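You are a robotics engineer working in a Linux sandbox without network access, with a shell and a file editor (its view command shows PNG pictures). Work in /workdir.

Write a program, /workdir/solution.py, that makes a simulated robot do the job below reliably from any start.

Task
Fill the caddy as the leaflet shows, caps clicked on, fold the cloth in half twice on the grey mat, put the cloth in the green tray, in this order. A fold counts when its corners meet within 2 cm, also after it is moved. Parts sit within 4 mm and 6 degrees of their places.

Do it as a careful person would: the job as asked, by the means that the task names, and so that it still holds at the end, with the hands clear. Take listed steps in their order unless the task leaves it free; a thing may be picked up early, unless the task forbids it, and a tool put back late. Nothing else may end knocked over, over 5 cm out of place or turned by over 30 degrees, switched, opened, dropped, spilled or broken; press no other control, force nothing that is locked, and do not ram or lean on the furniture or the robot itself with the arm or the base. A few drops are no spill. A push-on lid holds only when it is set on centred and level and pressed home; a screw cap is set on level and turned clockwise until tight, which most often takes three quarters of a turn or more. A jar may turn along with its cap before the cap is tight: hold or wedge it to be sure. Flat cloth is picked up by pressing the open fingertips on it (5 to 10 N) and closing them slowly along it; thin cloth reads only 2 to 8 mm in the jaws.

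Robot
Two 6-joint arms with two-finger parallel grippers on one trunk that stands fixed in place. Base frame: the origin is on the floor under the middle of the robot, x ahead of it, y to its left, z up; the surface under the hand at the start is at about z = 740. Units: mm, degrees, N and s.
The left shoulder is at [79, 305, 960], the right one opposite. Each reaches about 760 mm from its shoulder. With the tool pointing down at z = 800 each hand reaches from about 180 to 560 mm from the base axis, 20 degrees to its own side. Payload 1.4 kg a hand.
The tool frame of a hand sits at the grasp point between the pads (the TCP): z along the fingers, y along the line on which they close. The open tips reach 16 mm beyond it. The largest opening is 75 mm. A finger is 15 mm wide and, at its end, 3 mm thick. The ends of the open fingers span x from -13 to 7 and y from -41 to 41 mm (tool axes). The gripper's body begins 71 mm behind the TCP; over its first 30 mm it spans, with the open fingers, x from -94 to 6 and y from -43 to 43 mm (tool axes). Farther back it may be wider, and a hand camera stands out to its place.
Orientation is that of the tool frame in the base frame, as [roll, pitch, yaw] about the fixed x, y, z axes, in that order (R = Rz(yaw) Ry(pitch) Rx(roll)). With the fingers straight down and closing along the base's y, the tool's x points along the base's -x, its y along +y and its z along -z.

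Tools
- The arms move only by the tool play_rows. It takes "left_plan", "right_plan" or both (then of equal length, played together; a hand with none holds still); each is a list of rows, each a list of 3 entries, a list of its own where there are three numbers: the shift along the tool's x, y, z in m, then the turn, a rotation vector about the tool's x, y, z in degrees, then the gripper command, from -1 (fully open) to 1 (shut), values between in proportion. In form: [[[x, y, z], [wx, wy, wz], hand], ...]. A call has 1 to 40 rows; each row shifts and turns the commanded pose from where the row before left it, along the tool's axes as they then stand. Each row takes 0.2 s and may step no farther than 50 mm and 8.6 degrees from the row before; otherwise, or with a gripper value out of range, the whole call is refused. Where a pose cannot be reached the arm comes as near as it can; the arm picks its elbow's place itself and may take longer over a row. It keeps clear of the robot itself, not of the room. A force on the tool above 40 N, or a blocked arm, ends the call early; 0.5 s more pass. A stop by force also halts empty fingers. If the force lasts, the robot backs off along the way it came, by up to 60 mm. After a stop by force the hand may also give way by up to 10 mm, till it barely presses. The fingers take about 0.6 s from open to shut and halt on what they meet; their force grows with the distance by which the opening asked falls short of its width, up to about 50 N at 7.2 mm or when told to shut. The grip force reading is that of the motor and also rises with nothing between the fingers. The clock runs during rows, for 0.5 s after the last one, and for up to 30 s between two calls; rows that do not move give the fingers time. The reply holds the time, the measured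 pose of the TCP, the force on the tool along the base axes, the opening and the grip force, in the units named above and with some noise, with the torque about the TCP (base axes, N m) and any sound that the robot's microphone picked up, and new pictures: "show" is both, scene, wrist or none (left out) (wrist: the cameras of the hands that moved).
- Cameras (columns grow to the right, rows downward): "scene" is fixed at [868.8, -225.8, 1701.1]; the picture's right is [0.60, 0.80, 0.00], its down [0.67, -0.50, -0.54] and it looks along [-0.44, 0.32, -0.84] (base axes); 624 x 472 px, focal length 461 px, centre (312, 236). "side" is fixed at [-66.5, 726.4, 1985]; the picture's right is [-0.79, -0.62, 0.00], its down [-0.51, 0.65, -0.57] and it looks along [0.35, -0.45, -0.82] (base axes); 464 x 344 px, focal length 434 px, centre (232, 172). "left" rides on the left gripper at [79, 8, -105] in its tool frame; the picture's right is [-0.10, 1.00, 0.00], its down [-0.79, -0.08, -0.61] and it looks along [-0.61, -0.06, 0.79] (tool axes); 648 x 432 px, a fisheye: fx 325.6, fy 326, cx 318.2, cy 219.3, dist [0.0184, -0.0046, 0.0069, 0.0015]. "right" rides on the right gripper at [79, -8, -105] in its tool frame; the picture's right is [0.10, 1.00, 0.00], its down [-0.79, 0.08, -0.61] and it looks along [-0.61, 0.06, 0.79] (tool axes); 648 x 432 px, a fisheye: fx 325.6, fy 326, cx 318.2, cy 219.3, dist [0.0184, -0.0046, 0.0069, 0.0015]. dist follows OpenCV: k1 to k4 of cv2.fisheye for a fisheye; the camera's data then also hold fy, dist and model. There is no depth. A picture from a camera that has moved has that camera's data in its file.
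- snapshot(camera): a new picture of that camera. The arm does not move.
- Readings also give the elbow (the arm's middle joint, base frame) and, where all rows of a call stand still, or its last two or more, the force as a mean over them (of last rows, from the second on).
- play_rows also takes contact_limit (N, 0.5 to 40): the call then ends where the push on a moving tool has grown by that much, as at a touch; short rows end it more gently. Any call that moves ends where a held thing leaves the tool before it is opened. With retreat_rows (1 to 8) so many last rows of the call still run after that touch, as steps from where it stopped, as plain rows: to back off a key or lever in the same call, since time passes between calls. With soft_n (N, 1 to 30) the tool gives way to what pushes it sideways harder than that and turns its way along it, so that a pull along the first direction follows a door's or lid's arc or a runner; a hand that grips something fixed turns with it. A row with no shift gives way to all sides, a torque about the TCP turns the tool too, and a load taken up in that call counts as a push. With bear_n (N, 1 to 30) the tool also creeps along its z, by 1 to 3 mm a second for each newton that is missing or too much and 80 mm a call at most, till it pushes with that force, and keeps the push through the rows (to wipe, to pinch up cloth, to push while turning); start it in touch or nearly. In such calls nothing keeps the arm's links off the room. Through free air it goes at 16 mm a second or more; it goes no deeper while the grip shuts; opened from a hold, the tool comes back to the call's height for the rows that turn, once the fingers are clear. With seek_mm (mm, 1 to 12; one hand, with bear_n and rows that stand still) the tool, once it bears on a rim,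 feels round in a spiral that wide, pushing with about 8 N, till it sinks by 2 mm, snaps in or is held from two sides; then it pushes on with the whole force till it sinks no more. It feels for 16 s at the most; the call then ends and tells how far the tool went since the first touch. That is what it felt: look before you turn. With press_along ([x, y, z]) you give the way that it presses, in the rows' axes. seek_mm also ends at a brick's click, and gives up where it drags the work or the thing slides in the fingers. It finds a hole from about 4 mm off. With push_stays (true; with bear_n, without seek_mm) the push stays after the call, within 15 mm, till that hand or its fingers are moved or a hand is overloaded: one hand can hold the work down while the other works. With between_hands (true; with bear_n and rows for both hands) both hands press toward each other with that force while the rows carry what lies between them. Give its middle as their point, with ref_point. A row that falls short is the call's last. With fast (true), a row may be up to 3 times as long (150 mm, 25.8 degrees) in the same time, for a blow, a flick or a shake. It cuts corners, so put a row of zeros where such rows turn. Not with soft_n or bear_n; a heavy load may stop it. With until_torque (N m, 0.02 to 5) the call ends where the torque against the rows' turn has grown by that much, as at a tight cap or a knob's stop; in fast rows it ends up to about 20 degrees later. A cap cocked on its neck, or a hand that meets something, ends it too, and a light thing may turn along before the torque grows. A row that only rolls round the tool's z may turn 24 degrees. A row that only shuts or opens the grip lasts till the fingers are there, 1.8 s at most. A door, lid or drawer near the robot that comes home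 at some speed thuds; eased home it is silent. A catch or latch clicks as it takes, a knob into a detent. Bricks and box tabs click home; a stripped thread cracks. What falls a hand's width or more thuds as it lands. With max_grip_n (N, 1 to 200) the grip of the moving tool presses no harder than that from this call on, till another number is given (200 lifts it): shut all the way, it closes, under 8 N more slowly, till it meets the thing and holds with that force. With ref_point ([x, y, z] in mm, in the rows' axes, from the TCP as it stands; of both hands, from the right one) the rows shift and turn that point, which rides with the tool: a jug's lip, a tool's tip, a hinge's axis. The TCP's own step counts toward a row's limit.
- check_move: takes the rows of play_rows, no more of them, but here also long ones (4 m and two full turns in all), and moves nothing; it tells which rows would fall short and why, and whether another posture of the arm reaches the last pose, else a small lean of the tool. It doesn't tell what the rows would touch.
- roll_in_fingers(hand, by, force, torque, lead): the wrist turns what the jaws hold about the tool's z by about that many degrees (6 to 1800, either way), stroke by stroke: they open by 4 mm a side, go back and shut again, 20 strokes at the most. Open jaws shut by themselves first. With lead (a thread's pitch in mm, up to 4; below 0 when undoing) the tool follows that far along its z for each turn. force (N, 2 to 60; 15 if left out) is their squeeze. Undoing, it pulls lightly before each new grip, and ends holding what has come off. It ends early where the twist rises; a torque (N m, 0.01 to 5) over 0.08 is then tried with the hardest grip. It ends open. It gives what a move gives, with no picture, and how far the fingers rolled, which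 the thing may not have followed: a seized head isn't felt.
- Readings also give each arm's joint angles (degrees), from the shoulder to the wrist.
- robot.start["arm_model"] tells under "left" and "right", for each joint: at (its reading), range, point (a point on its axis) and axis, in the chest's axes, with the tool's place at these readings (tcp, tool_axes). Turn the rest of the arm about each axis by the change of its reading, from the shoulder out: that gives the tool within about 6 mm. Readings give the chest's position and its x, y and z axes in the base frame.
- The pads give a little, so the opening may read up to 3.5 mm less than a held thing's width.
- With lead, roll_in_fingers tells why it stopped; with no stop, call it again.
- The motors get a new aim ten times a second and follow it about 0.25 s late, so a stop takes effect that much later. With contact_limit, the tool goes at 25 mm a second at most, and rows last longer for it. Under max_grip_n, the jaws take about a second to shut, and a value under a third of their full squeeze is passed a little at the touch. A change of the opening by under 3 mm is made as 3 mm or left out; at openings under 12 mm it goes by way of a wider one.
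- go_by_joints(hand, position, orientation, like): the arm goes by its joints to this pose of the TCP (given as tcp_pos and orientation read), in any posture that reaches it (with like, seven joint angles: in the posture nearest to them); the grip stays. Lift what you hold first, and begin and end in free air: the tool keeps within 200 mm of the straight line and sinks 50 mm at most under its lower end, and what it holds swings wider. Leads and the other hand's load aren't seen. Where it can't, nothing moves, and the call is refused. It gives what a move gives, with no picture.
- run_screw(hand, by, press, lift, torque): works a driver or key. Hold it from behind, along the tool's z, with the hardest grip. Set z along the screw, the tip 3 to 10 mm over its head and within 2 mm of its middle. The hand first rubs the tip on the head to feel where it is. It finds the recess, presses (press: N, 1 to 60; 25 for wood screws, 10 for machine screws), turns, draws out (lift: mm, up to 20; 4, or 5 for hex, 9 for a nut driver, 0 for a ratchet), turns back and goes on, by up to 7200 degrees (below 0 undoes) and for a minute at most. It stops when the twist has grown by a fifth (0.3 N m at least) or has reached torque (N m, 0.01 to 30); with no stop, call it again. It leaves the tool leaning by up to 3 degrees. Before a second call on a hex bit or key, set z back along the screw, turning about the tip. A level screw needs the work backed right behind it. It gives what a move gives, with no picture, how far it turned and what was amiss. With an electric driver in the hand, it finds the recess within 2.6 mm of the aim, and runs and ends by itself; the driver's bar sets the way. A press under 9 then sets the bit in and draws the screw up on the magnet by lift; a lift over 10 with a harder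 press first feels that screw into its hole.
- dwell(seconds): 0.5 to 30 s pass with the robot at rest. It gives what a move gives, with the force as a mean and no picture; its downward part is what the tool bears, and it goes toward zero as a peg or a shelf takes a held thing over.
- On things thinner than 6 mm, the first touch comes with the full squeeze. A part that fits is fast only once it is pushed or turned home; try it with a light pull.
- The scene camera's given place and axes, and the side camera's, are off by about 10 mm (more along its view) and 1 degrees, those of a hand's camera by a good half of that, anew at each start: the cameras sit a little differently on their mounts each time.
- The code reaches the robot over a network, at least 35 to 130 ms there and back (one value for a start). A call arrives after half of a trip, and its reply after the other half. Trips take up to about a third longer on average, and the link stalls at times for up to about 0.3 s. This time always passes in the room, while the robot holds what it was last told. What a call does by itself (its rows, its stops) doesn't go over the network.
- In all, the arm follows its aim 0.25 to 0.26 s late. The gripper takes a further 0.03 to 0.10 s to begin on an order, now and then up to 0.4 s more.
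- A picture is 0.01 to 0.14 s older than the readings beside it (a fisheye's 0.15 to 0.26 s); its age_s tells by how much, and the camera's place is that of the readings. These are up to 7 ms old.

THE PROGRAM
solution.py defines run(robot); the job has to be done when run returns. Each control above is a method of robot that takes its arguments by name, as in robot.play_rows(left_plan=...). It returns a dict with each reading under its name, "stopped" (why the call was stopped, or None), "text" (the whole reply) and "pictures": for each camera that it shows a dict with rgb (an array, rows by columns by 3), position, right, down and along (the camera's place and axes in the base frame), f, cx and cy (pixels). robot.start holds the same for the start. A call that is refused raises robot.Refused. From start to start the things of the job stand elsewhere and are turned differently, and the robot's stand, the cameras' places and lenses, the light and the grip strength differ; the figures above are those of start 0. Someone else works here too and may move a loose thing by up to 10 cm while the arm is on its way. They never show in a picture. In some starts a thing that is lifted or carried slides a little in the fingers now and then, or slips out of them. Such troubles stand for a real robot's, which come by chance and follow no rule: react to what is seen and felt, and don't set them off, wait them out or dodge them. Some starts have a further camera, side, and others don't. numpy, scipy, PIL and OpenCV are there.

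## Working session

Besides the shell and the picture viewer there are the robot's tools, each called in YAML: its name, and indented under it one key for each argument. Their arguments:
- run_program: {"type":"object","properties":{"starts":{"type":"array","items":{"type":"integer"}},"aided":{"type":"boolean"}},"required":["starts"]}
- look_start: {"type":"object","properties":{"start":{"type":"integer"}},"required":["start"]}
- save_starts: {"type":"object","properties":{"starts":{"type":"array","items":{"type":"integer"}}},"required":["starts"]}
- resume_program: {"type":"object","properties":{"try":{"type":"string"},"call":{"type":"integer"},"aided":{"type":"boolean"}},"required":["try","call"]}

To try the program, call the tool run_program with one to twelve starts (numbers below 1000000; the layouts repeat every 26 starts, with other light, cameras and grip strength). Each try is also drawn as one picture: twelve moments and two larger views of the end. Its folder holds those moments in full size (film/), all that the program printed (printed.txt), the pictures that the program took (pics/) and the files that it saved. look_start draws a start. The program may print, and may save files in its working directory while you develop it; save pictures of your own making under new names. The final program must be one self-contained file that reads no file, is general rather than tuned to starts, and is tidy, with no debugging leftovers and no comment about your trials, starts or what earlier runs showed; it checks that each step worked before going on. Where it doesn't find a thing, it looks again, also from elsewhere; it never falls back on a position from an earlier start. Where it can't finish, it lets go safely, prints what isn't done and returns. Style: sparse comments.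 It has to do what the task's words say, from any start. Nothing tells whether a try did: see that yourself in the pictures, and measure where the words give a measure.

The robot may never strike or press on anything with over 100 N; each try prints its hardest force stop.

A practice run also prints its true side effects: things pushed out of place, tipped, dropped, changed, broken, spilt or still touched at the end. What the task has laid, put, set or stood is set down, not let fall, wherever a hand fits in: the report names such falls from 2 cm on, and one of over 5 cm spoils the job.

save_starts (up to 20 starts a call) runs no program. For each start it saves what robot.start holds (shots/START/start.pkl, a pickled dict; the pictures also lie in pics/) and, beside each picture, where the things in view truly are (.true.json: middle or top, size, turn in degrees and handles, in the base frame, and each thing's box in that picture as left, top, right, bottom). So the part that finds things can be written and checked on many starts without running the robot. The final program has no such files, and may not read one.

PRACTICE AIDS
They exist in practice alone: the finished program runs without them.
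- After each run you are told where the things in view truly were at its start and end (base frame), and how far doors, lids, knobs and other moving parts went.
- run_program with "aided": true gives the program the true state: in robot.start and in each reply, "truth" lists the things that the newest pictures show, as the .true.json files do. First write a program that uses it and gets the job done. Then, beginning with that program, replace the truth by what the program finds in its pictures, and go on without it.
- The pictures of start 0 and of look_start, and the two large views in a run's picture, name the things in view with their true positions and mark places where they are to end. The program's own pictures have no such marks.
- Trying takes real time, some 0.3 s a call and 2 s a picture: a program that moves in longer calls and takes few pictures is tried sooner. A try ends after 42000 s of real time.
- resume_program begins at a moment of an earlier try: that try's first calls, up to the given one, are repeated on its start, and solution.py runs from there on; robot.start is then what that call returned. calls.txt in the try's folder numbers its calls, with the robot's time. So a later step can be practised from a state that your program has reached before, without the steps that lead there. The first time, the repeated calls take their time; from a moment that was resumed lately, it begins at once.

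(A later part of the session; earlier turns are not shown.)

```bash
cd /workdir && cat off.py det.sh uv.sh; cat dev/cdbg.py dev/cgo.py dev/full.py; ls runs | tail -30; df -h /workdir | tail -1
```

```text
from lib import *
import pickle,glob,sys,time
from mont import mont
import camlib
np.set_printoptions(precision=2,suppress=True,linewidth=170)
def load(f):
    f=open(f,'rb');L=[]
    while True:
        try:L.append(pickle.load(f))
        except EOFError:return L
def start_of(d):
    st=load(d+'/log.pkl')[0][3]
    for p in st['pictures'].values(): p['rgb']=cv2.imdecode(p['png'],1)
    return st
def survey(d,side,sel=slice(None)):
    arm=Arm(side,start_of(d));V=[]
    for s,q,o,rgb in pickle.load(open(d+'/survey.pkl','rb'))[0]:
        if s==side: arm.q,arm.opening=q,o;V.append(View(arm,rgb))
    return arm,V[sel]
def cal(s,side='left'): return pickle.load(open(f'tmp/cal_{s}_{side}.pkl','rb'))
def to_world(mat,T):
    m=T['grey mat']['top'];return mat*flat(m[0],m[1],MAT).inv()
def bench(run,tag='cal',cls=None):
    f=sorted(glob.glob(f'/workdir/runs/{run}/ck_*_{tag}_*.pkl'),key=lambda f:int(f.split('ck_')[1].split('_')[0]))[-1]
    cls=cls or globals().get('Job') or Survey
    b=cls.__new__(cls);b.__dict__.update(undump(f));return b
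def ortho(views,x0,x1,y0,y1,step,z=742):
    g=Map(x0,x1,y0,y1,step);L=g.layers(views,z)
    im=np.stack([consensus(L[...,k]) for k in (2,1,0)],-1)
    return np.ascontiguousarray(np.uint8(np.clip(im[::-1,::-1]*220,0,255))),lambda p:(int((y1-p[1])/step),int((x1-p[0])/step))
def replay(run,b,call):
    """puts the bench in its state at a look of a run; returns the view"""
    d=f'/workdir/runs/{run}';L=[(n,r) for n,name,kw,r in load(d+'/log.pkl') if name!='start' and r['pictures']]
    side=[c for n,r in L if n==call for c in r['pictures']][0];k=[n for n,r in L if side in r['pictures']].index(call)
    f=sorted(glob.glob(f'{d}/pics/*_{side}.png'),key=lambda f:int(f.split('/')[-1].split('_')[0]));f=f[len(f)-sum(side in r['pictures'] for n,r in L)+k]
    arm=getattr(b,side);arm.read(dict(L)[call])
    if glob.glob(d+'/states.pkl'):
        n,_,A,T,b.true_cloth=[s for s in load(d+'/states.pkl') if s[0]==call][0];by={t.name:t for t in b.things}
        for a,(q,o,held,hold) in zip(b.arms,A): a.q,a.opening,a.held,a.hold=q,o,by.get(held),hold and Pose(*hold)
        for name,(p,R,base) in T.items(): by[name].pose,by[name].base=Pose(p,R),by.get(base)
    return View(arm,cv2.imread(f)[...,::-1].copy())
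for d in runs/$1_start*; do grep -aq " c2 " $d/out.txt && { echo -n "${d##*start}: "; grep -a " c2 " $d/out.txt | sed -E 's/[.]//g; s/\[ */[/g; s/ +/ /g; s/outmost/o/; s/ top/ t/' | awk 'NR>1{sub(/c2 \[[^]]*\]/,"")}{printf "%s;",$0}'; echo; }; done
#!/bin/bash
# uv.sh RUN [tags] : (u,v,z) of c0|c1|c3 against c2
python3 - "$@" <<'PY'
import sys,glob,re,numpy as np
tags=sys.argv[2:] or ['FOLD_AGAIN','STOW']
for d in sorted(glob.glob(f'runs/{sys.argv[1]}_start*'),key=lambda d:int(d.split('start')[1].split('_')[0])):
    out=d.split('start')[1]+':'
    for l in open(d+'/out.txt',errors='ignore').read().split('\n'):
        l=re.sub(r' +',' ',l).strip();w=l.split(' ')[0]
        if w=='VARIANT' and '{}' not in l: out+=' '+re.sub(r"[' :{}]|steps.*?\],?",'',l[8:])
        if w=='FOLD_ONCE': out+=' F1 '+'|'.join(re.sub(' ','',p).rsplit(',',1)[0] for p in l.split('|')[1:3])
        if any(w.startswith(t) for t in tags) and 'SPREAD' in l:
            P=[np.array(p.split(','),float) for p in l.split('|')[1:4]];m=re.search(r'SPREAD (\d+) xy (\d+) top (\S+)',l)
            out+=' %s '%{'FOLD_AGAIN':'F2'}.get(w,w)+'|'.join('%d,%d,%d'%(round((p[0]-p[1])*.707),round((p[0]+p[1])*.707),p[2]) for p in P)+' S%s/%s'%(m[1],m[2])
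        if w in('STUCK','Traceback') and not l[-1].isdigit(): out+=' '+l[:44]
    print(out)
PY
def _corners(self):
    T = self.robot.truth
    if 'cloth' not in T or 'grey mat' not in T: return None
    m = T['grey mat']['top']; C = (self.mat * flat(m[0], m[1], MAT).inv()).carry(np.array(T['cloth']['own_corners'], float))
    if not hasattr(self, 'c0'): self.c0 = int(np.argmax(C[:, 1] - C[:, 0]))
    return np.roll(C, -self.c0, 0)[::-1 if hasattr(self, 'flipped') else 1]
def _tell(self, tag, seen=None, view=None):
    C = _corners(self); s = ''
    if view is not None: cv2.imwrite('v_%03d_%s.jpg' % (self.robot.n, tag.replace(' ', '-')), view.rgb[..., ::-1])
    if C is None: return log(tag, self.robot.n, seen)
    f = lambda c: '%4.0f,%4.0f,%3.0f|' % tuple(c @ getattr(self, 'turned', np.eye(3))); t = self.robot.truth['cloth']
    if seen is not None: s = 'err ' + ' '.join('%.1f,%.1f' % tuple((p - C[norm(C - p).argmin()])[:2]) for p in np.atleast_2d(seen))
    elif view is not None and tag[:3] in ('nea', 'far', 'end'): s = 'UNSEEN'
    two = norm(C[0] - C[1]) < 150
    log('%-12s %3d c3 %s' % (tag, self.robot.n, f(self.mat.inv().carry(C[3:])[0])), f(C[0] - C[2 if two else 3]), *((f(C[1] - C[2]), f(C[3] - C[2]), 'SPREAD %.0f xy %.0f' % (max(norm(p - q) for p, q in combinations(C, 2)), max(norm((p - q)[:2]) for p, q in combinations(C, 2)))) if two else (f(C[1] - C[2]), '%.0f %.0f' % (norm(C[0] - C[1]), norm(C[2] - C[3])))),
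        'top %.0f' % (t['top_z'] - MAT), '%.1f %.1f' % (self.left.opening, self.right.opening), s)
def _fingers(self, arm, way):
    T = arm.tool(); f = T.carry(fingertip(T.R) + np.array([[0, 1, 0], [0, -1, 0]]) * arm.opening / 2); f = f[np.argsort(f @ way)]
    if arm.opening > 15: self._f0 = f
    else: log('     pinch', arm.side, 'tilt %.0f z %.1f %.1f -> %.1f inner slid %.1f opening %.1f' % (np.degrees(np.arccos(-T.R[2, 2])), *(self._f0[:, 2] - MAT), f[0, 2] - MAT, (f[1] - self._f0[1]) @ way, arm.opening))
Motion.tell, Motion.fingers, Motion.corners = _tell, _fingers, _corners
_K = {}
def K(name, default): return _K.get(name, default)
def pick_variant():
    V = eval(open('/workdir/tmp/variants').read()); k = 0
    while True:
        try: os.mkdir('/workdir/tmp/lock/%d' % k); break
        except FileExistsError: k += 1
    _K.update(V[k % len(V)]); log('VARIANT', _K)

def _say(self, tag, arm, corner, way):
    C = _corners(self)
    if C is None: return
    F = np.array([way, np.cross(UP, way), UP]); C = (C[[2, 1, 0, 3] if norm(C[0] - C[1]) < 150 else [3, 0]] - corner) @ F.T
    T = arm.tool(); f = T.carry(fingertip(T.R) + np.array([[0, 1, 0], [0, -1, 0]]) * arm.opening / 2); f = (f[np.argsort(f @ way)] - corner) @ F.T
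    log('.%-6s' % tag, '%.0f %.0f %.1f %.1f #' % (*f[0], f[1, 2]), '|'.join('%.0f %.0f %.0f' % tuple(c) for c in C), arm.opening)
Motion.say = _say
def _trial(b):
    arm = b.right; corner, edges = b.stack; depth = K('depth', 42); way = -unit(sum(edges)); b.shot('x'); C = b.corners(); corner = level(C[2])
    say = lambda tag: (cv2.imwrite('v_%03d_%s.jpg' % (b.robot.n, tag), b.look(arm).rgb[..., ::-1]), b.say(tag, arm, corner, way))
    out = 5 - min((C - corner) @ way); arm.facing = -1
    tool = b.astride(arm, corner, way, -1, depth, 4, out)
    b.hover(arm, tool, depth + out); say('before'); b.scoop(arm, tool, way, 4)
    b.carry({arm: [arm.tool().shifted(22 * UP + 5 * way), b.holding(arm, level(arm.grasp + 15 * way, MAT + 50), way)]}, 12); say('up')
    if b.corners()[:, 2].min() < MAT + 25: raise Stuck('missed')
    spot = level(arm.grasp + 280 * way)
    b.carry({arm: [b.holding(arm, spot - back * way + up * UP, way) for back, up in [(245, 125), (190, 230), (170, 200), (130, 160), (80, 105), (35, 45), (15, 22)]]}, 12)
    b.unroll({arm: (spot, way)}, depth, 4, 3); corner = spot; say('free')
Folder.trial = _trial
def run(robot):
    robot = Rec(robot); t0 = time.time(); S = os.getcwd().split('start')[-1].split('_')[0]; f = '/workdir/tmp/cal/%s.pkl' % S
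    try:
        pick_variant(); THICK.update(K('thick', {})); PRESS.update(K('press', {}))
        if robot.start['clock'] > 1: b = restore(Folder, robot); b.__dict__.setdefault('snaps', 0)
        elif os.path.exists(f):
            b = Folder.__new__(Folder); b.__dict__.update(undump(f, robot)); b.__dict__.setdefault('snaps', 0)
            for a in b.arms: a.lead[:] = 0; a.grip = -1.; a.read(robot.start); a.order = a.q.copy()
            b.park(b.right); b.park(b.left)
        else: b = Folder(robot); b.calibrate(); dump(b.__dict__, f)
        if not b.things:
            b.furnish()
            if b.bottle.pose.p[1] < b.mat.p[1] + 275: b.find(b.caddy); b.place(b.bottle); b.park(b.left); b.park(b.right); log('CLEARED')
        b.fixtures[0] = box(-2000, 2000, -2000, 2000, 0, TABLE + 22); stage = getattr(b, 'stage', 0)
        for k, name in enumerate(K('steps', ['fold_once', 'fold_again', 'stow'])):
            if k < stage: continue
            getattr(b, name)(); b.park(b.left); b.park(b.right); b.shot(name); b.tell(name.upper()); b.stage = k + 1; checkpoint(b, name.replace('_', '-'))
    except Stuck as e: log('STUCK', e)
    except Exception: print(traceback.format_exc()[-300:]); log(traceback.format_exc())
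    print('calls', robot.n, 'real %.0f' % (time.time() - t0))
def run(robot):
    robot = Rec(robot); t0 = time.time()
    try:
        pick_variant()
        b = restore(Job, robot) if robot.start['clock'] > 1 else Job(robot); stage = getattr(b, 'step', 0)
        for k, name in enumerate(K('steps', ['survey', 'fill', 'fold_once', 'fold_again', 'stow'])):
            if k < stage: continue
            getattr(b, name)(); b.clear_off(); b.shot(name); b.step = k + 1
            if k > 1: b.tell(name.upper())
            checkpoint(b, name.replace('_', '-'))
    except Stuck as e: log('STUCK', e); print('STUCK', e); b.give_up()
    except Exception: print(traceback.format_exc()[-300:]); log(traceback.format_exc())
    print('calls', robot.n, 'real %.0f' % (time.time() - t0))
146_start0
146_start12
146_start14
146_start3
146_start4
146_start5
147_start1
147_start10
147_start11
147_start12
147_start13
147_start14
147_start15
147_start16
147_start3
147_start6
147_start8
147_start9
148_start0
148_start1
148_start13
148_start15
148_start18
148_start2
148_start20
148_start22
148_start23
148_start24
148_start4
148_start5
/dev/vda        252G   20G   62G  25% /
```

```bash
cd /workdir && ./uv.sh 147 FOLD_AGAIN freed STOW; ./uv.sh 148 FOLD_AGAIN freed STOW; ./uv.sh 146 FOLD_AGAIN freed STOW; ls runs/148_start0 | head -80; cat lib.py
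```

```text
1: truth1 F1 1,-13|-0,4 F2 20,17,0|-4,8,1|4,8,4 S26/26 freed 269,-74,20|241,-90,5|249,-75,16 S280/280 STOW 262,-8,12|235,-33,4|247,-11,23 S263/262
3: truth1 F1 -6,-11|-9,2 F2 -2,-1,8|-1,-4,8|-4,0,12 S13/5 freed 0,-8,4|0,-8,2|-1,-5,7 S9/8 STOW 1,-7,0|2,-6,-2|0,-7,3 S8/7
6: truth1 STUCK the red cap is not in its place
8: truth1 F1 -7,-7|-5,5 F2 -7,-1,7|-4,1,7|-6,0,11 S12/7 freed -2,1,9|1,1,9|-1,1,11 S11/3 STOW -1,1,7|2,1,6|0,4,8 S9/4
9: truth1 STUCK the green cap is not in its place
10: truth1 F1 -6,-9|-8,2 F2 -2,6,7|-1,-4,8|-4,3,11 S12/10 freed 2,-1,10|2,-2,8|-1,1,12 S12/4 STOW 4,1,7|4,-1,6|1,1,9 S9/4
11: truth1 F1 -6,-8|-10,1 F2 1,11,5|-4,-3,4|-1,9,10 S14/14 freed -2,-4,10|0,1,9|-4,9,12 S15/13 STOW 2,9,13|-1,-1,8|-2,15,16 S22/16
12: truth1 F1 -3,-8|-12,9 F2 1,1,5|1,-2,4|-5,5,10 S12/9 freed 5,2,5|4,1,3|3,4,6 S8/5 STOW 3,-6,4|4,-6,2|1,-5,6 S8/7
13: truth1 F1 -5,-8|-9,1 F2 6,1,3|-5,1,2|3,4,7 S11/11 freed 256,-23,-6|244,-30,-9|247,-17,-9 S257/257 STOW 259,-24,-6|244,-30,-9|253,-10,-9 S260/260
14: truth1 F1 -7,-10|-7,5 F2 9,2,2|-1,4,2|1,2,5 S11/11 freed 10,6,25|1,4,9|-4,8,9 S28/15 STOW 10,-1,16|2,1,2|2,5,13 S19/10
15: truth1 STUCK the black marker is not in its place
16: truth1 STUCK the blue cap is not in its place
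0: d(0,8,11,14) F1 0,-8|-9,4 F2 -1,4,5|1,-6,7|-6,4,7 S12/12 freed -15,5,4|-4,-1,7|-23,6,5 S23/23 STOW -14,6,4|-3,0,8|-23,6,6 S24/23
1: d(0,8,11,14) Traceback (most recent call last):
2: F1 -9,-10|-9,2 F2 -9,-2,7|-5,-5,7|-18,-3,10 S21/19 STUCK a pose was out of reach
4: F1 -5,-7|-5,6 F2 -4,1,7|1,1,9|-10,4,18 S21/11 freed 0,1,3|6,0,2|-18,3,21 S31/24 STOW 0,1,3|7,1,2|-18,1,21 S31/24
5: d(0,8,11,14) F1 -7,-11|-9,-3 F2 -3,6,3|-3,-7,3|-6,6,8 S14/13 freed -4,3,2|-2,-2,2|-11,8,4 S15/14 STOW -5,4,2|-3,-3,2|-13,8,5 S16/15
13: F1 -7,-10|-8,2 F2 2,8,3|-4,2,2|3,-4,5 S12/12 freed 5,-1,9|2,-1,2|6,3,10 S12/6 STOW 5,-1,9|2,-1,2|6,3,10 S12/6
15: F1 0,-14|-7,-1 F2 7,11,1|6,-6,7|-6,0,9 S19/18 STUCK a pose was out of reach
18: F1 -7,-9|-9,4 F2 3,-10,4|2,1,4|-10,-7,15 S19/14 freed 1,-6,17|1,-6,6|-27,8,19 S34/31 STOW 2,-2,13|3,-1,5|-25,7,21 S34/29
20: STUCK the cloth is out of reach
22: F1 -5,-9|-9,4 F2 -6,8,5|-1,-1,5|-5,6,9 S12/11 STUCK a pose was out of reach
23: F1 4,-9|-4,7 F2 23,-16,0|-7,13,4|-4,-1,10 S41/41 freed 16,-5,16|-7,10,13|2,-5,26 S28/28 STUCK a pose was out of reach
24: d(0,8,11,14)
0: pitch27,actsACC F1 1,-4|-2,7 F2 21,2,0|-3,6,2|-7,0,17 S32/28 freed 282,-1,22|254,9,6|269,20,28 S283/282 STOW 280,1,6|249,17,0|260,21,26 S280/280
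3: pitch27,actsCCA F1 -4,-9|-9,4 F2 0,3,5|-2,8,3|-4,-2,9 S12/10 freed 3,1,12|0,1,6|-3,1,15 S15/6 STOW 3,1,9|1,1,5|-1,2,11 S11/4
4: pitch27,actsBCC F1 11,-20|-13,-1 F2 -1,17,3|1,-4,8|-5,-8,9 S26/25 freed 6,-3,4|4,-13,5|-1,-2,11 S14/13 STOW 9,5,-1|11,-11,3|6,4,2 S17/16
5: pitch27,actsCCA F1 -10,-4|-8,6 F2 -11,-12,4|-5,-1,6|-10,0,16 S19/16 freed -7,-3,3|-4,1,2|-21,7,17 S28/23 STOW -7,-4,3|-3,0,2|-20,4,15 S25/21
12: pitch27,actsBCC F1 -9,-9|-8,4 F2 8,-3,5|1,-1,2|8,4,6 S10/9
14: pitch27,actsACC F1 0,-9|-5,3 F2 2,4,9|4,0,8|-5,-2,11 S12/9 freed 3,4,24|4,0,18|-4,1,22 S25/9 STOW 2,8,11|4,-1,7|-4,3,10 S13/9
c_009_pre.jpg
c_015_base.jpg
c_017_put.jpg
c_022_put.jpg
c_027_put.jpg
c_032_put.jpg
c_034_put.jpg
c_042_seated.jpg
c_047_check.jpg
calls.txt
ck_102_fold-once_200.7.pkl
ck_141_fold-again_281.2.pkl
ck_195_stow_441.9.pkl
film
film.png
log.pkl
out.txt
pics
printed.txt
s_102_fold_once.png
s_141_fold_again.png
s_195_stow.png
solution.py
states.pkl
text.txt
v_060_end-left.jpg
v_069_end-right.jpg
v_078_far-left.jpg
v_079_far-right.jpg
v_081_far-left.jpg
v_082_far-right.jpg
v_084_far-left.jpg
v_085_far-right.jpg
v_094_combed.jpg
v_098_opened.jpg
v_099_opened.jpg
v_105_end-left.jpg
v_113_raised.jpg
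v_120_combed.jpg
v_127_above.jpg
v_139_above.jpg
v_162_stack.jpg
v_172_lifted.jpg
v_182_above.jpg
v_182_aslant.jpg
from contextlib import contextmanager, suppress
from functools import cached_property
from itertools import combinations, product

import cv2
import numpy as np
from scipy import ndimage, sparse
from scipy.spatial.transform import Rotation

UP = np.array([0., 0., 1.])
SHOULDER = {'left': np.array([60., 300., 960.]), 'right': np.array([60., -300., 960.])}
FLANGE_TO_TOOL = np.array([[0., 0., 1.], [0., 1., 0.], [-1., 0., 0.]])
TCP_IN_FLANGE = np.array([166.3, 0., -44.])
Q_LOW = np.array([-148., -88., 2., -88., -88., -118.])
Q_HIGH = np.array([148., 118., 175., 88., 88., 118.])


def unit(v):
    v = np.asarray(v, float)
    return v / np.maximum(np.linalg.norm(v, axis=-1, keepdims=True), 1e-12)


def norm(v):
    return np.linalg.norm(v, axis=-1)


def wrap(a, period=360.):
    return (a + period / 2) % period - period / 2


def heading(deg):
    return np.array([np.cos(np.radians(deg)), np.sin(np.radians(deg)), 0.])


def bearing(v):
    return float(np.degrees(np.arctan2(v[1], v[0])))


def rot(axis, deg):
    a = np.radians(deg)
    i, j = (axis + 1) % 3, (axis + 2) % 3
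    R = np.zeros(np.shape(a) + (3, 3))
    R[..., axis, axis] = 1
    R[..., i, i] = R[..., j, j] = np.cos(a)
    R[..., j, i] = np.sin(a)
    R[..., i, j] = -np.sin(a)
    return R


def turn(v):
    return Rotation.from_rotvec(v, degrees=True).as_matrix()


def turn_of(R):
    return Rotation.from_matrix(R).as_rotvec(degrees=True)


def aim(azimuth, pitch=0., lean=0.):
    """Tool axes: fingers down, swung forward by pitch and sideways by lean, facing azimuth."""
    return rot(2, azimuth) @ rot(0, lean) @ rot(1, -pitch) @ np.diag([-1., 1., -1.])


def chain(side, q):
    """Origins and axes of the six links, and the tool's pose."""
    q = np.asarray(q, float)
    R1 = rot(2, q[..., 0])
    R2 = R1 @ rot(1, q[..., 1])
    R3 = R2 @ rot(1, q[..., 2] - 90)
    R4 = R3 @ rot(1, q[..., 3])
    R5 = R4 @ rot(2, q[..., 4])
    R6 = R5 @ rot(0, q[..., 5])
    p2 = SHOULDER[side] + 20 * R1[..., 0]
    p3 = p2 + 264 * R2[..., 2]
    p4 = p3 + R3 @ np.array([245., 0., 60.])
    p5 = p4 + 74 * R4[..., 0]
    origins = [SHOULDER[side] + 0 * p2, p2, p3, p4, p5, p5]
    return origins, [R1, R2, R3, R4, R5, R6], p5 + R6 @ TCP_IN_FLANGE, R6 @ FLANGE_TO_TOOL


def forward(side, q):
    return chain(side, q)[2:]


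def inverse(side, p, R):
    """Joint angles for a tool pose; NaN where the arm is too short."""
    R6 = R @ FLANGE_TO_TOOL.T
    w = p - R6 @ TCP_IN_FLANGE - SHOULDER[side]
    q1 = np.degrees(np.arctan2(w[..., 1], w[..., 0]))
    M = rot(2, -q1) @ R6
    q5 = np.degrees(np.arcsin(np.clip(M[..., 1, 0], -1, 1)))
    s = np.arctan2(-M[..., 2, 0], M[..., 0, 0])
    q6 = np.degrees(np.arctan2(-M[..., 1, 2], M[..., 1, 1]))
    r = np.hypot(w[..., 0], w[..., 1]) - 20 - 74 * np.cos(s)
    z = w[..., 2] + 74 * np.sin(s)
    d, fore = np.hypot(r, z), np.hypot(245, 60)
    with np.errstate(invalid='ignore'):
        q2 = np.degrees(np.arctan2(r, z) - np.arccos((264 ** 2 + d * d - fore ** 2) / (2 * 264 * d)))
        q3 = 180 - np.degrees(np.arccos((264 ** 2 + fore ** 2 - d * d) / (2 * 264 * fore)) - np.arctan2(60, 245))
    return np.stack([q1, q2, q3, wrap(np.degrees(s) + 90 - q2 - q3), q5, q6], -1)


def slack(q):
    """Degrees left to the nearest joint limit (the stretched elbow counts as one)."""
    room = np.minimum(q - Q_LOW - [0, 0, 20, 0, 0, 0], Q_HIGH - q).min(-1)
    return np.where(np.isnan(room), -99., room)


def joints_of(reply, side):
    a = reply[side + '_joint angles']
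    s = -1 if side == 'left' else 1
    return np.array([s * a[0], a[1], a[3], a[4], -s * (a[5] - 90), s * a[6]])


def pose_of(reply, side):
    R = Rotation.from_euler('xyz', reply[side + '_orientation'], degrees=True).as_matrix()
    return np.array(reply[side + '_tcp_pos'], float), R


TABLE = 740.
MAT, MAT_HALF = 742., 190.
MOUNT = {'left': (np.array([79.08, 8.75, -105.33]), rot(2, 95.58) @ rot(0, -37.76)),
         'right': (np.array([79.07, -6.61, -105.26]), rot(2, 84.4) @ rot(0, -37.74))}
FINGER = np.array([[7, 16], [-5.5, 16], [-62, -38], [-88, -49], [-88, -70], [7, -70.]])


class Pose:
    """A rigid placement, or an array of them."""

    def __init__(self, p=(0., 0., 0.), R=np.eye(3)):
        self.p, self.R = np.array(p, float), np.array(R, float)

    def __mul__(self, other):
        return Pose(self.p + (self.R @ other.p[..., None])[..., 0], self.R @ other.R)

    def __getitem__(self, index):
        shape = np.broadcast_shapes(self.p.shape[:-1], self.R.shape[:-2])
        return Pose(np.broadcast_to(self.p, shape + (3,))[index], np.broadcast_to(self.R, shape + (3, 3))[index])

    def __iter__(self):
        return (self[k] for k in range(len(self[...].p)))

    def inv(self):
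        back = np.swapaxes(self.R, -1, -2)
        return Pose(-(back @ self.p[..., None])[..., 0], back)

    def carry(self, points):
        return points @ np.swapaxes(self.R, -1, -2) + self.p[..., None, :]

    def shifted(self, v):
        return Pose(self.p + v, self.R)

    def toward(self, other, t):
        t = np.asarray(t, float)[..., None]
        return Pose(self.p + t * (other.p - self.p), self.R @ turn(t * turn_of(self.R.T @ other.R)))


def flat(x, y, z, yaw=0.):
    return Pose([x, y, z], rot(2, yaw))


class Solid:
    """A box, or a cylinder about z, given by its half sizes; a pad rounds it off all round."""

    def __init__(self, pose, half, round_=False, pad=0.):
        self.pose, self.half, self.round, self.pad = pose, np.array(half, float), round_, pad

    def at(self, pose):
        return Solid(pose * self.pose, self.half, self.round, self.pad)

    def bottom(self):
        x, y, z = np.abs(self.pose.R[2]) * self.half
        return self.pose.p[2] - z - (np.hypot(x, y) if self.round else x + y)

    def distance(self, points):
        d = np.abs((points - self.pose.p) @ self.pose.R)
        if self.round:
            a, b = np.hypot(d[..., 0], d[..., 1]) - self.half[0], d[..., 2] - self.half[2]
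            return np.hypot(np.maximum(a, 0), np.maximum(b, 0)) + np.minimum(np.maximum(a, b), 0)
        d -= self.half
        return norm(np.maximum(d, 0)) + np.minimum(d.max(-1), 0)


def box(x0, x1, y0, y1, z0, z1):
    low, high = np.array([x0, y0, z0], float), np.array([x1, y1, z1], float)
    return Solid(Pose((low + high) / 2), (high - low) / 2)


def rod(z0, z1, radius):
    return Solid(Pose([0, 0, (z0 + z1) / 2]), [radius, radius, (z1 - z0) / 2], True)


def gap(solids, balls, cap=30.):
    """Least distance, up to cap, from balls (..., n, 4: centre and radius) to solids."""
    points = balls.reshape(-1, 4)
    least, (x, y, z, radius) = np.full(len(points), cap), np.ascontiguousarray(points.T)
    for solid in solids:
        reach, near = np.abs(solid.pose.R) @ solid.half + solid.pad + cap, np.arange(len(points))
        for axis, values in ((2, z), (0, x), (1, y)):
            near = near[np.abs(values[near] - solid.pose.p[axis]) < reach[axis] + radius[near]]
        least[near] = np.minimum(least[near], solid.distance(points[near, :3]) - solid.pad - radius[near])
    return least.reshape(balls.shape[:-1]).min(-1)


def along(corners, step, closed=True):
    """Points at most step apart along a polygon."""
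    corners = np.asarray(corners, float)
    ends = np.roll(corners, -1, 0) if closed else corners[1:]
    return np.concatenate([np.linspace(a, b, int(norm(b - a) / step) + 1, endpoint=False) for a, b in zip(corners, ends)])


def finger_points(opening, sign, step):
    rim = along(FINGER, step)
    plate = np.r_[rim, [[0, 0], [-8, -12], [-8, -30], [-25, -30], [-8, -50], [-35, -50], [-60, -55]]]
    thick = np.interp(plate[:, 1], [-57, -5, 16], [27, 6, 2.8])
    return np.concatenate([np.c_[plate[:, 0], sign * (opening / 2 + t), plate[:, 1]] for t in (0 * thick, thick)])


def hand_balls(side, opening):
    fingers = np.concatenate([finger_points(opening, sign, 9) for sign in (-1, 1)])
    body = [[x, y, -86, 17] for x in (-80, -56, -32, -8) for y in (-30, 0, 30)]
    camera = [[*(MOUNT[side][0] - [x, 0, 0]), r] for x, r in ((0, 18), (25, 10), (45, 10), (65, 10))]
    return np.r_[np.c_[fingers, np.zeros(len(fingers))], body, camera, [[-44, 0, -125, 44]]]


def carry_balls(pose, balls):
    centres = pose.carry(balls[:, :3])
    return np.concatenate([centres, np.broadcast_to(balls[:, 3:], centres.shape[:-1] + (1,))], -1)


FLEX = np.array([0., .035, .065, .13, .35, 0.])
BACKLASH = .11
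STICTION = np.array([.24, .25, .2, .15, .15, .15])
STIFFNESS = np.radians([80e3, 80e3, 80e3, 10e3, 10e3, 10e3])
LINK_MASS = [0., 1.47, .98, .47, .4, .8]
OPEN = 75.


class Stuck(Exception):
    """A step that did not work."""


class Lost(Stuck):
    """A thing that is nowhere to be seen."""


class Halted(Stuck):
    """A move that ended early."""


class Slipped(Halted):
    """A thing that has left the fingers."""


def joint_axes(frames):
    return [frame[..., k] for frame, k in zip(frames, (2, 1, 1, 1, 2, 0))]


def droop(side, q):
    """Degrees by which the links hang off their motors under their own weight."""
    origins, frames, _, _ = chain(side, q)
    centres = [origins[0], (origins[1] + origins[2]) / 2, (origins[2] + origins[3]) / 2 + 20 * frames[2][..., 2],
               (origins[3] + origins[4]) / 2, origins[4] + 20 * frames[4][..., 0], origins[4] + frames[5] @ [80., 0., -10.]]
    torque = np.stack([sum(np.sum(np.cross(centres[k] - origins[j], -.00981 * LINK_MASS[k] * UP) * axis, -1)
                           for k in range(j, 6)) for j, axis in enumerate(joint_axes(frames))], -1)
    return FLEX * torque + BACKLASH * np.tanh(torque / .05)


class Arm:
    """One arm. Its joint angles are those of the motors; its poses are true ones, as far as it is calibrated."""

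    def __init__(self, side, reply):
        self.side = side
        self.offsets = np.zeros(6)
        self.mount = Pose(*MOUNT[side])
        self.base = Pose()
        self.lens = Lens(reply['pictures'][side])
        self.lead = np.zeros(6)
        self.grip = -1.
        self.held = self.hold = self.grasp = None
        self.read(reply)
        self.order = self.q.copy()

    def read(self, reply):
        self.q = inverse(self.side, *pose_of(reply, self.side))
        if not np.all(np.abs(self.q - joints_of(reply, self.side)) < 3):
            self.q = joints_of(reply, self.side)
        self.q[0] -= BACKLASH * self.lead[0]
        self.opening = reply[self.side + '_grip_width']
        self.force = np.array(reply.get(self.side + '_mean force', reply[self.side + '_ft_force']), float)

    def tool(self, q=None):
        q = self.q if q is None else q
        return self.base * Pose(*forward(self.side, q + self.offsets + droop(self.side, q)))

    def joints(self, tool):
        local = (self.base.inv() * tool)[...]
        q = inverse(self.side, local.p, local.R) - self.offsets
        return q - droop(self.side, q - droop(self.side, q))

    def balls(self, q, opening, load=None):
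        """Balls that cover the arm from the elbow on, and what it holds."""
        origins, frames, _, _ = chain(self.side, q + self.offsets)
        fore = [origins[2] + frames[2] @ [x, 0., z] for x, z in ((0, 0), (60, 55), (120, 60), (180, 60), (245, 60))]
        centres = self.base.carry(np.stack(fore + [origins[4], origins[4] + 55 * frames[4][..., 2]], -2))
< truncated lines 380-2275 >
        for depth in K('deep', (35, 46, 48)):
            corner, way, held = self.pick(arm, corner, (ahead, -across), depth, 2, [1])
            down = arm.tool()
            self.carry({arm: [down.shifted(22 * UP + 5 * way), self.holding(arm, level(arm.grasp + 42 * way, MAT + 38), way)]}, 12)
            view = self.look(arm)
            self.tell('raised', None, view)  # dev
            if held and not self.left_behind(view, corner + 25 * way, way):
                break
            self.carry({arm: [down.shifted(22 * UP + 5 * way), down.shifted(2 * UP)]}, 8, free=False)
            self.carry({arm: [down.shifted(4 * UP - way * depth / 2)]}, 5, depth)
            self.rise(arm)
        else:
            raise Stuck('the two left corners could not be picked up')
        inset = level(arm.grasp - corner, 0)
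        hinge = target + (inset @ ahead + K('hx', -2)) * ahead - (inset @ across - K('hy', 0)) * across
        log('   inset %.0f %.0f' % (inset @ ahead, inset @ across))  # dev
        self.carry({arm: [self.holding(arm, hinge + on * across - back * ahead + up * UP, rot(2, -yaw) @ across) for on, back, up, yaw in K('peel', PEEL)]}, K('step', 12))
        self.unroll({arm: (hinge, unit(across + ahead))}, norm(inset), 2)
        self.stack = target, (ahead, across)
        self.park(self.left)
        self.even_up(*self.stack)

    def even_up(self, corner, edges):
        """Slides the top layer till its tip lies on the corners below."""
        out = unit(sum(edges))
        for tries_left in range(K('slides', 3), -1, -1):
            view = self.watch(self.right, corner - 10 * out)
            outmost, top = cloth_corner([view], corner, *edges, corner[2] + 3, 30), top_corner(view, corner, out)
            self.tell('above', None, view); C = self.corners(); uv = lambda p: None if p is None else (np.array([out, np.cross(UP, out)]) @ (p - C[2])).round()  # dev
            log('    c2', uv(corner), 'outmost', uv(outmost), 'top', uv(top), uv(C[3])); top = level(C[3], corner[2]) if K('truth', 0) else top  # dev
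            if top is None or not tries_left:
                break
            jutting = 0 if outmost is None else max((outmost - corner) @ out - 6, 0)
            shift = corner + np.clip((top - corner) @ out, -3 - jutting, -2) * out - top
            if norm(shift) < K('close', 7):
                break
            self.pat(self.right, top - 28 * out + 4 * UP, out, K('fs', 1.), shift * min(1, 18 / norm(shift)))

    def left_behind(self, view, corner, inward):
        """Tells whether a picture still shows cloth where a corner lay."""
        spots = corner + np.concatenate([depth * rot(2, np.arange(-30, 31, 10)) @ unit(inward) for depth in (12, 15, 18)])
        log('   blue %.2f' % blueness(view, spots), view.sees(spots).sum())  # dev
        return blueness(view, spots) > .5

    def tray_place(self):
        return flat(*self.tray.pose.p[:2], TABLE, (bearing(self.tray.pose.R[:, 0]) + 45) % 90 - 45)

    def tray_grip(self, place, goal):
        """The poses in which the right hand holds the tray's near wall before and after it has slid, and turned as far as may be."""
        arm, options, shift = self.right, [], goal.p - place.p
        for facing in (1, -1):
            with suppress(Stuck):
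                tool = self.posture(arm, (place * WALL).p, place.R[:, 0], facing, also=[40 * UP, 1.1 * shift, shift + 40 * UP], width=26, skip=[self.tray])
                for part in (1, .5, 0):
                    end = Pose(goal.p, rot(2, part * bearing(goal.R[:, 0] @ place.R)) @ place.R) * place.inv() * tool
                    options += [(slant(tool) - 60 * part - 5 * facing, tool, end)] * bool(slack(arm.joints(end)) > 2)
        if not options:
            raise Stuck('the tray is out of reach')
        return min(options, key=lambda option: option[0])[1:]

    def shift_tray(self, goal):
        arm = self.right
        for attempt in range(5):
            self.park(self.left)
            place = self.tray_place()
            if norm(goal.p - place.p) < 22 + 2 * attempt and abs(bearing(goal.R[:, 0] @ place.R)) < 11 + 3 * attempt:
                return
            tool, end = self.tray_grip(place, goal)
            self.grip([arm], 26, 4)
            self.travel(arm, arm.joints(tool * Pose(-35 * UP)))
            self.settle(arm, (tool * Pose(TIP - 30 * UP)).p, TIP, 2)
            self.glide(arm, tool, 10)
            self.grip([arm], 0, 6, max_grip_n=12)
            with suppress(Slipped):
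                self.glide(arm, end, 8, False)
            self.tray.pose = (end * tool.inv() * self.tray.pose).shifted(level(self.tip(arm) - (end * Pose(TIP)).p, 0))
            self.release(arm, 26)
            self.glide(arm, arm.tool() * Pose(-40 * UP))
            self.find(self.tray)
            log('   tray tilt %.0f' % slant(tool), (self.tray_place().p - goal.p)[:2].round(), '%.0f -> %.0f (%.0f)' % tuple(bearing(p.R[:, 0]) for p in (place, self.tray_place(), goal)))  # dev
        raise Stuck('the tray could not be slid along')

    def dock(self, corner):
        """A place for the tray beside the mat, within reach and with its diagonal toward the pack."""
        y = self.on_mat(0, -322)[1]
        easy, utmost = SHOULDER['right'][0] + np.sqrt(np.square([490, 512]) - (y - SHOULDER['right'][1]) ** 2)
        x = np.clip(self.tray.pose.p[0], min(corner[0] + 70, easy), np.clip(corner[0] + 70, easy, utmost))
        return flat(x, y, TABLE, np.clip(.4 * (bearing([x, y] - corner[:2]) + 45), -14, 0))

    def trailing(self, spot, way, vias):
        """Poses, so far back and up from a spot, in which the right hand holds the corners along the slope of the pack behind them."""
        return [self.holding(self.right, spot - back * way + up * UP, np.cross(UP, way), pitch=K('pitch', 27) + up * K('slope', .25)) for back, up in vias]

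    def nip(self, corner, edges):
        """The right hand takes the very tips of the corners between its fingers, which twists them but leaves no crease."""
        arm, out = self.right, unit(sum(edges))
        arm.facing = -1
        grip = lambda spot, width: self.posture(arm, spot, np.cross(UP, out), -1, [0], K('pitch', 27), width, [40 * UP], (0, -8, 8, -16, 16))
        self.watch(self.left, corner, 80 * edges[0] - 330 * edges[1] + 250 * UP)
        for depth in K('d', (6, 9, 12, 16)):
            spot = corner - depth * out
            self.hover(arm, grip(spot, 70), 70)
            view = self.look(arm)
            outmost = cloth_corner([view], corner, *edges, MAT + 5)
            self.tell('stack', [corner] + [outmost] * (outmost is not None), view)  # dev
            width = 56 if outmost is None else np.clip(26 + 2.83 * max(edges @ (outmost - spot)), 50, 72)
            self.grip([arm], width)
            if self.straddle(arm, grip(spot, width)):
                self.tell('gripped')  # dev
                down, lift = arm.tool(), self.trailing(level(self.tip(arm)), out, K('lift', [(0, 20), (6, 45), (20, 70)]))
                with suppress(Slipped):
                    self.carry({arm: lift}, 8)
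                    view = self.look(self.left)
                    self.tell('lifted', None, view)  # dev
                    if arm.opening > HELD and not self.left_behind(view, corner - 6 * out, rot(2, -12) @ -out):
                        return self.park(self.left)
                    self.carry({arm: lift[::-1] + [down.shifted(2 * UP)]}, 8, free=False)
            self.carry({arm: [arm.tool()] * 4}, 5, 45)
            self.rise(arm)
        raise Stuck('the corners of the pack could not be picked up')

    def tow(self):
        """Draws the pack low over the rim into the tray, so that the upper layers ride along, and lets go."""
        arm, start, tray = self.right, level(self.tip(self.right), TABLE + 4), self.tray_place()
        way = tray.R @ heading(-45)
        skew = bearing(tray.p + 112 * way - start) - bearing(way)
        spot = level(tray.p + K('corner', 110) * rot(2, np.clip(skew / 4, -3, 3)) @ way, TABLE + 4)
        last, high = rot(2, -skew / 3) @ way, K('high', 75)
        first = spot - 105 * last - start
        log('   drape skew %.0f' % skew, 'tilt %.0f' % slant(self.trailing(spot, way, [(0, 7)])[0]))  # dev
        self.carry({arm: self.trailing(start, unit(first), [(-25, high), (20 - norm(first), high)])
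                    + self.trailing(spot, last, [(85, high - 15), (30, 35)]) + self.trailing(spot, way, [(0, K('drop', 7))])}, 12)
        self.turned = rot(2, bearing(way) + skew / 4 + 45)  # dev
        self.tell('down')  # dev
        self.release(arm, 28)
        spot = level(self.tip(arm), TABLE + 4)
        self.carry({arm: self.trailing(spot, way, [(0, 22), (0, 57)])})
        self.tell('freed')  # dev
        return spot, way

    def flatten(self, corner, out):
        """Pats the corners down if they stand up, which shows from a slant."""
        edges = rot(2, np.array([45, -45])) @ out
        for back in K('pats', (20, 12)):
            views = [self.watch(self.right, corner, offset) for offset in (200 * UP, 170 * (UP - out))]
            tips = [cloth_corner([view], corner, *edges, corner[2], 60) for view in views]
            self.tell('above', None, views[0]); self.tell('aslant', None, views[1])  # dev
            if any(tip is None for tip in tips):
                return
            slopes = [(tip - view.pose.p) @ out / (view.pose.p - corner)[2] for tip, view in zip(tips, views)]
            height = (tips[1] - tips[0]) @ out / (slopes[1] - slopes[0])
            log('    height %.0f' % height, (self.corners()[[2, 1, 0, 3], 2] - corner[2]).round())  # dev
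            if height < K('stand', 17):
                return
            self.pat(self.right, corner - back * out + 3 * UP, out)
            self.tell('patted')  # dev

    def stow(self):
        """The right hand draws the tray within reach, tows the pack into it and slides it back."""
        corner, edges = self.stack
        self.find(self.tray)
        home = self.tray_place()
        self.shift_tray(self.dock(corner))
        self.nip(corner, edges)
        self.flatten(*self.tow())
        self.shift_tray(home)


class Job(Folder):
    def survey(self):
        self.calibrate()
        self.furnish()

    def clear_off(self):
        for arm in self.arms:
            with suppress(Stuck):
                self.park(arm)
        self.park(self.left)

    def give_up(self):
        """Sets down whatever the hands hold, and takes them away."""
        self.rescue()
        arms = [arm for arm in self.arms if not arm.held and HELD < arm.opening < 9]
        with suppress(Stuck):
            if arms:
                self.carry({arm: [arm.tool().shifted((MAT + 35 - self.tip(arm)[2]) * UP)] for arm in arms})
        for arm in arms:
            with suppress(Stuck):
                self.grip([arm], 40, 4)
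                self.rise(arm)
        with suppress(Stuck):
            self.clear_off()


def run(robot):
    job = Job(robot)
    steps = {'finding the things': job.survey, 'filling the caddy': job.fill, 'the first fold': job.fold_once,
             'the second fold': job.fold_again, 'putting the cloth into the tray': job.stow}
    for k, step in enumerate(steps.values()):
        try:
            step()
            job.clear_off()
        except Stuck as trouble:
            job.give_up()
            print(f'Stopped, as {trouble}. Not done: ' + ', '.join(list(steps)[k:]))
            return
    print('Done')


import pickle, time, os, traceback, glob, io
np.set_printoptions(precision=1, suppress=True, linewidth=200)
class Rec:
    def __init__(self, robot, n0=0):
        self._r = robot; self.n = n0; self.start = robot.start; self.Refused = robot.Refused
        self._f = open('log.pkl', 'wb'); self._t = open('text.txt', 'w'); self.truth = {}; self.last = robot.start
        self._save('start', {}, robot.start)
    def _save(self, name, kw, r):
        r2 = dict(r)
        r2['pictures'] = {k: {**{a: b for a, b in v.items() if a != 'rgb'}, 'png': cv2.imencode('.png', v['rgb'])[1]} for k, v in r.get('pictures', {}).items()} if name == 'start' else list(r.get('pictures', {}))
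        pickle.dump((self.n, name, kw, r2), self._f); self._f.flush()
        for t in r.get('truth') or []:
            o = self.truth.get(t['name']); self.truth[t['name']] = t; c = lambda t: np.array(t.get('centre') or t.get('top') or [0, 0, 0], float)
            if o and norm(c(t) - c(o)) > 7 and abs(c(t)[2] - c(o)[2]) < 2 and t['name'] != 'cloth' and c(t)[2] < 812: log('   JUMP', self.n, t['name'], c(o), c(t))
        extra = [l for l in r.get('text', '').split('\n') if l and not l.startswith(('left_', 'right_', 'chest', 'clock', 'left joints', 'right joints'))]
        print(self.n, name, {k: (len(v) if k.endswith('plan') else v) for k, v in kw.items()}, r.get('clock'), r.get('stopped'), extra, file=self._t, flush=True)
    def __getattr__(self, name):
        f = getattr(self._r, name)
        def g(**kw):
            self.n += 1
            r = f(**kw); self._save(name, kw, r)
            if 'clock' in r and name != 'check_move': self.last = r
            return r
        return g
_out = []
def log(*a):
    if not _out: _out.append(open('out.txt', 'w'))
    print(*a, file=_out[0], flush=True)
Solid.pad = 0.
def _png(b): return cv2.imdecode(b, 1)
def _blank(c): return c.__new__(c)
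class _P(pickle.Pickler):
    def __init__(s, f):
        super().__init__(f); s.names = {id(v): k for k, v in globals().items() if isinstance(v, (type, Shape)) and k[0] != '_' or k in ('_png', '_blank')}
    def persistent_id(s, o):
        if isinstance(o, Rec): return 'robot'
        if isinstance(o, View) : o.__dict__.pop('colour', None); o.__dict__.pop('dullness', None); o.__dict__.pop('clear', None)
        return s.names.get(id(o))
def dump(o, path):
    with open(path, 'wb') as f: _P(f).dump(o)
def undump(path, robot=None):
    class U(pickle.Unpickler):
        def persistent_load(s, k): return robot if k == 'robot' else globals()[k]
    return U(open(path, 'rb')).load()
def checkpoint(bench, tag=''):
    r = bench.robot
    dump(bench.__dict__, 'ck_%d_%s_%s.pkl' % (r.n, tag, r.last.get('clock'))); log('checkpoint', r.n, tag)
def restore(cls, robot):
    st = robot.start; best = None
    for f in sorted(glob.glob('/workdir/runs/' + open('/workdir/tmp/from').read().strip() + '*/ck_*.pkl')):
        if abs(float(f[:-4].split('_')[-1]) - st['clock']) > 15: continue
        d = undump(f, robot)
        miss = sum(np.abs(a.q - joints_of(st, a.side)).max() for a in d['arms']) + abs(float(f[:-4].split('_')[-1]) - st['clock']) - 9 * (os.path.exists('/workdir/tmp/from') and '/' + open('/workdir/tmp/from').read().strip() in f)
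        if best is None or miss <= best[0]: best = miss, f, d
    b = cls.__new__(cls); b.__dict__.update(best[2]); robot.n = int(os.path.basename(best[1]).split('_')[1]); log('restored', best[1], best[0])
    return b
```

```bash
cd /workdir && cat > t60.py <<'EOF'
from off import *
import re
ims=[]
for d in sorted(glob.glob('runs/14[678]_start*')):
    run=d.split('/')[1];txt=open(d+'/out.txt',errors='ignore').read()
    m=re.search(r'freed\s+(\d+)',txt)
    if not m or not glob.glob(d+'/ck_*stow*'): continue
    calls=sorted(int(f.split('v_')[1].split('_')[0]) for f in glob.glob(d+'/v_*_above.jpg'));calls=[c for c in calls if c>int(m[1])]
    if not calls: continue
    b=bench(run,'stow');L=[n for n,name,kw,r in load(d+'/log.pkl') if name!='start' and r['pictures'] and int(m[1])<n<=calls[0]]
    try: v=replay(run,b,L[0])
    except Exception as e: print(run,'fail',e); continue
    T=[r for n,name,kw,r in load(d+'/log.pkl') if n<=L[0] and r.get('truth')];tr={t['name']:t for r in T for t in r['truth']}
    mm=tr['grey mat']['top'];C=(b.mat*flat(mm[0],mm[1],MAT).inv()).carry(np.array(tr['cloth']['own_corners'],float));C=np.roll(C,-b.c0,0)
    out=b.turned@heading(-45);F=np.array([out,np.cross(UP,out),UP]);rough=level(C[:3].mean(0),TABLE+4)
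    if norm(C[2]-C[1])>50: continue
    uv=lambda p:None if p is None else (F@(p-C[2])).round().astype(int)
    top=top_corner(v,rough,out);o=cloth_corner([v],rough,*(rot(2,np.array([45,-45]))@out),rough[2]+3,30)
    print(run,'c0',uv(C[0]),'c1',uv(C[1]),'c3',uv(C[3]),'top',uv(top),'outmost',uv(o))
    px=v.pixels(rough[None])[0].astype(int);im=v.rgb[...,::-1].copy();im=cv2.resize(im,None,fx=2,fy=2,interpolation=cv2.INTER_CUBIC)
    cv2.circle(im,tuple(int(a*2) for a in v.pixels(C[3:])[0]),3,(0,255,0),1)
    if top is not None: cv2.circle(im,tuple(int(a*2) for a in v.pixels((top+8*UP)[None])[0]),5,(0,0,255),1)
    im=cv2.copyMakeBorder(im,150,150,150,150,0);im=im[px[1]*2:px[1]*2+300,px[0]*2:px[0]*2+300].copy();cv2.putText(im,run,(3,12),0,.45,(0,255,255),1);ims.append(im)
while len(ims)%5: ims.append(0*ims[0])
cv2.imwrite('tmp/a.png',np.vstack([np.hstack(ims[k:k+5]) for k in range(0,len(ims),5)]))
EOF
python3 t60.py
```

```text
147_start10 c0 [ 2  0 10] c1 [ 2 -2  8] c3 [-1  1 12] top [-29  23  -1] outmost [ 2 -2 -3]
147_start11 c0 [-2 -4 10] c1 [0 1 9] c3 [-3  9 12] top [-3 15 -1] outmost [ 7  9 -3]
147_start12 c0 [5 2 5] c1 [4 0 3] c3 [3 4 6] top [ 1  4 -9] outmost [  6   1 -11]
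147_start14 c0 [10  6 25] c1 [0 4 9] c3 [-4  9  9] top [-14   3  -1] outmost [10  3 -3]
147_start3 c0 [ 1 -8  4] c1 [ 1 -8  2] c3 [ 0 -5  7] top None outmost None
147_start8 c0 [-2  1  9] c1 [1 1 9] c3 [-1  1 11] top [-9  3 -1] outmost [-4  1 -3]
148_start0 c0 [-15   5   4] c1 [-3 -1  7] c3 [-22   6   5] top [-23   5 -10] outmost [  1  -8 -12]
148_start13 c0 [5 0 9] c1 [ 2 -1  2] c3 [ 5  3 10] top [ 4  1 -1] outmost [ 7  1 -3]
148_start18 c0 [ 1 -6 17] c1 [ 1 -6  6] c3 [-27   9  19] top [-18  -2 -10] outmost [  5  -2 -12]
148_start4 c0 [0 1 3] c1 [6 0 2] c3 [-18   3  21] top [-3  0 -1] outmost [ 6  0 -3]
148_start5 c0 [-4  3  2] c1 [-2 -2  2] c3 [-11   9   4] top [-34 -22  -2] outmost [ 2 -2 -4]
```

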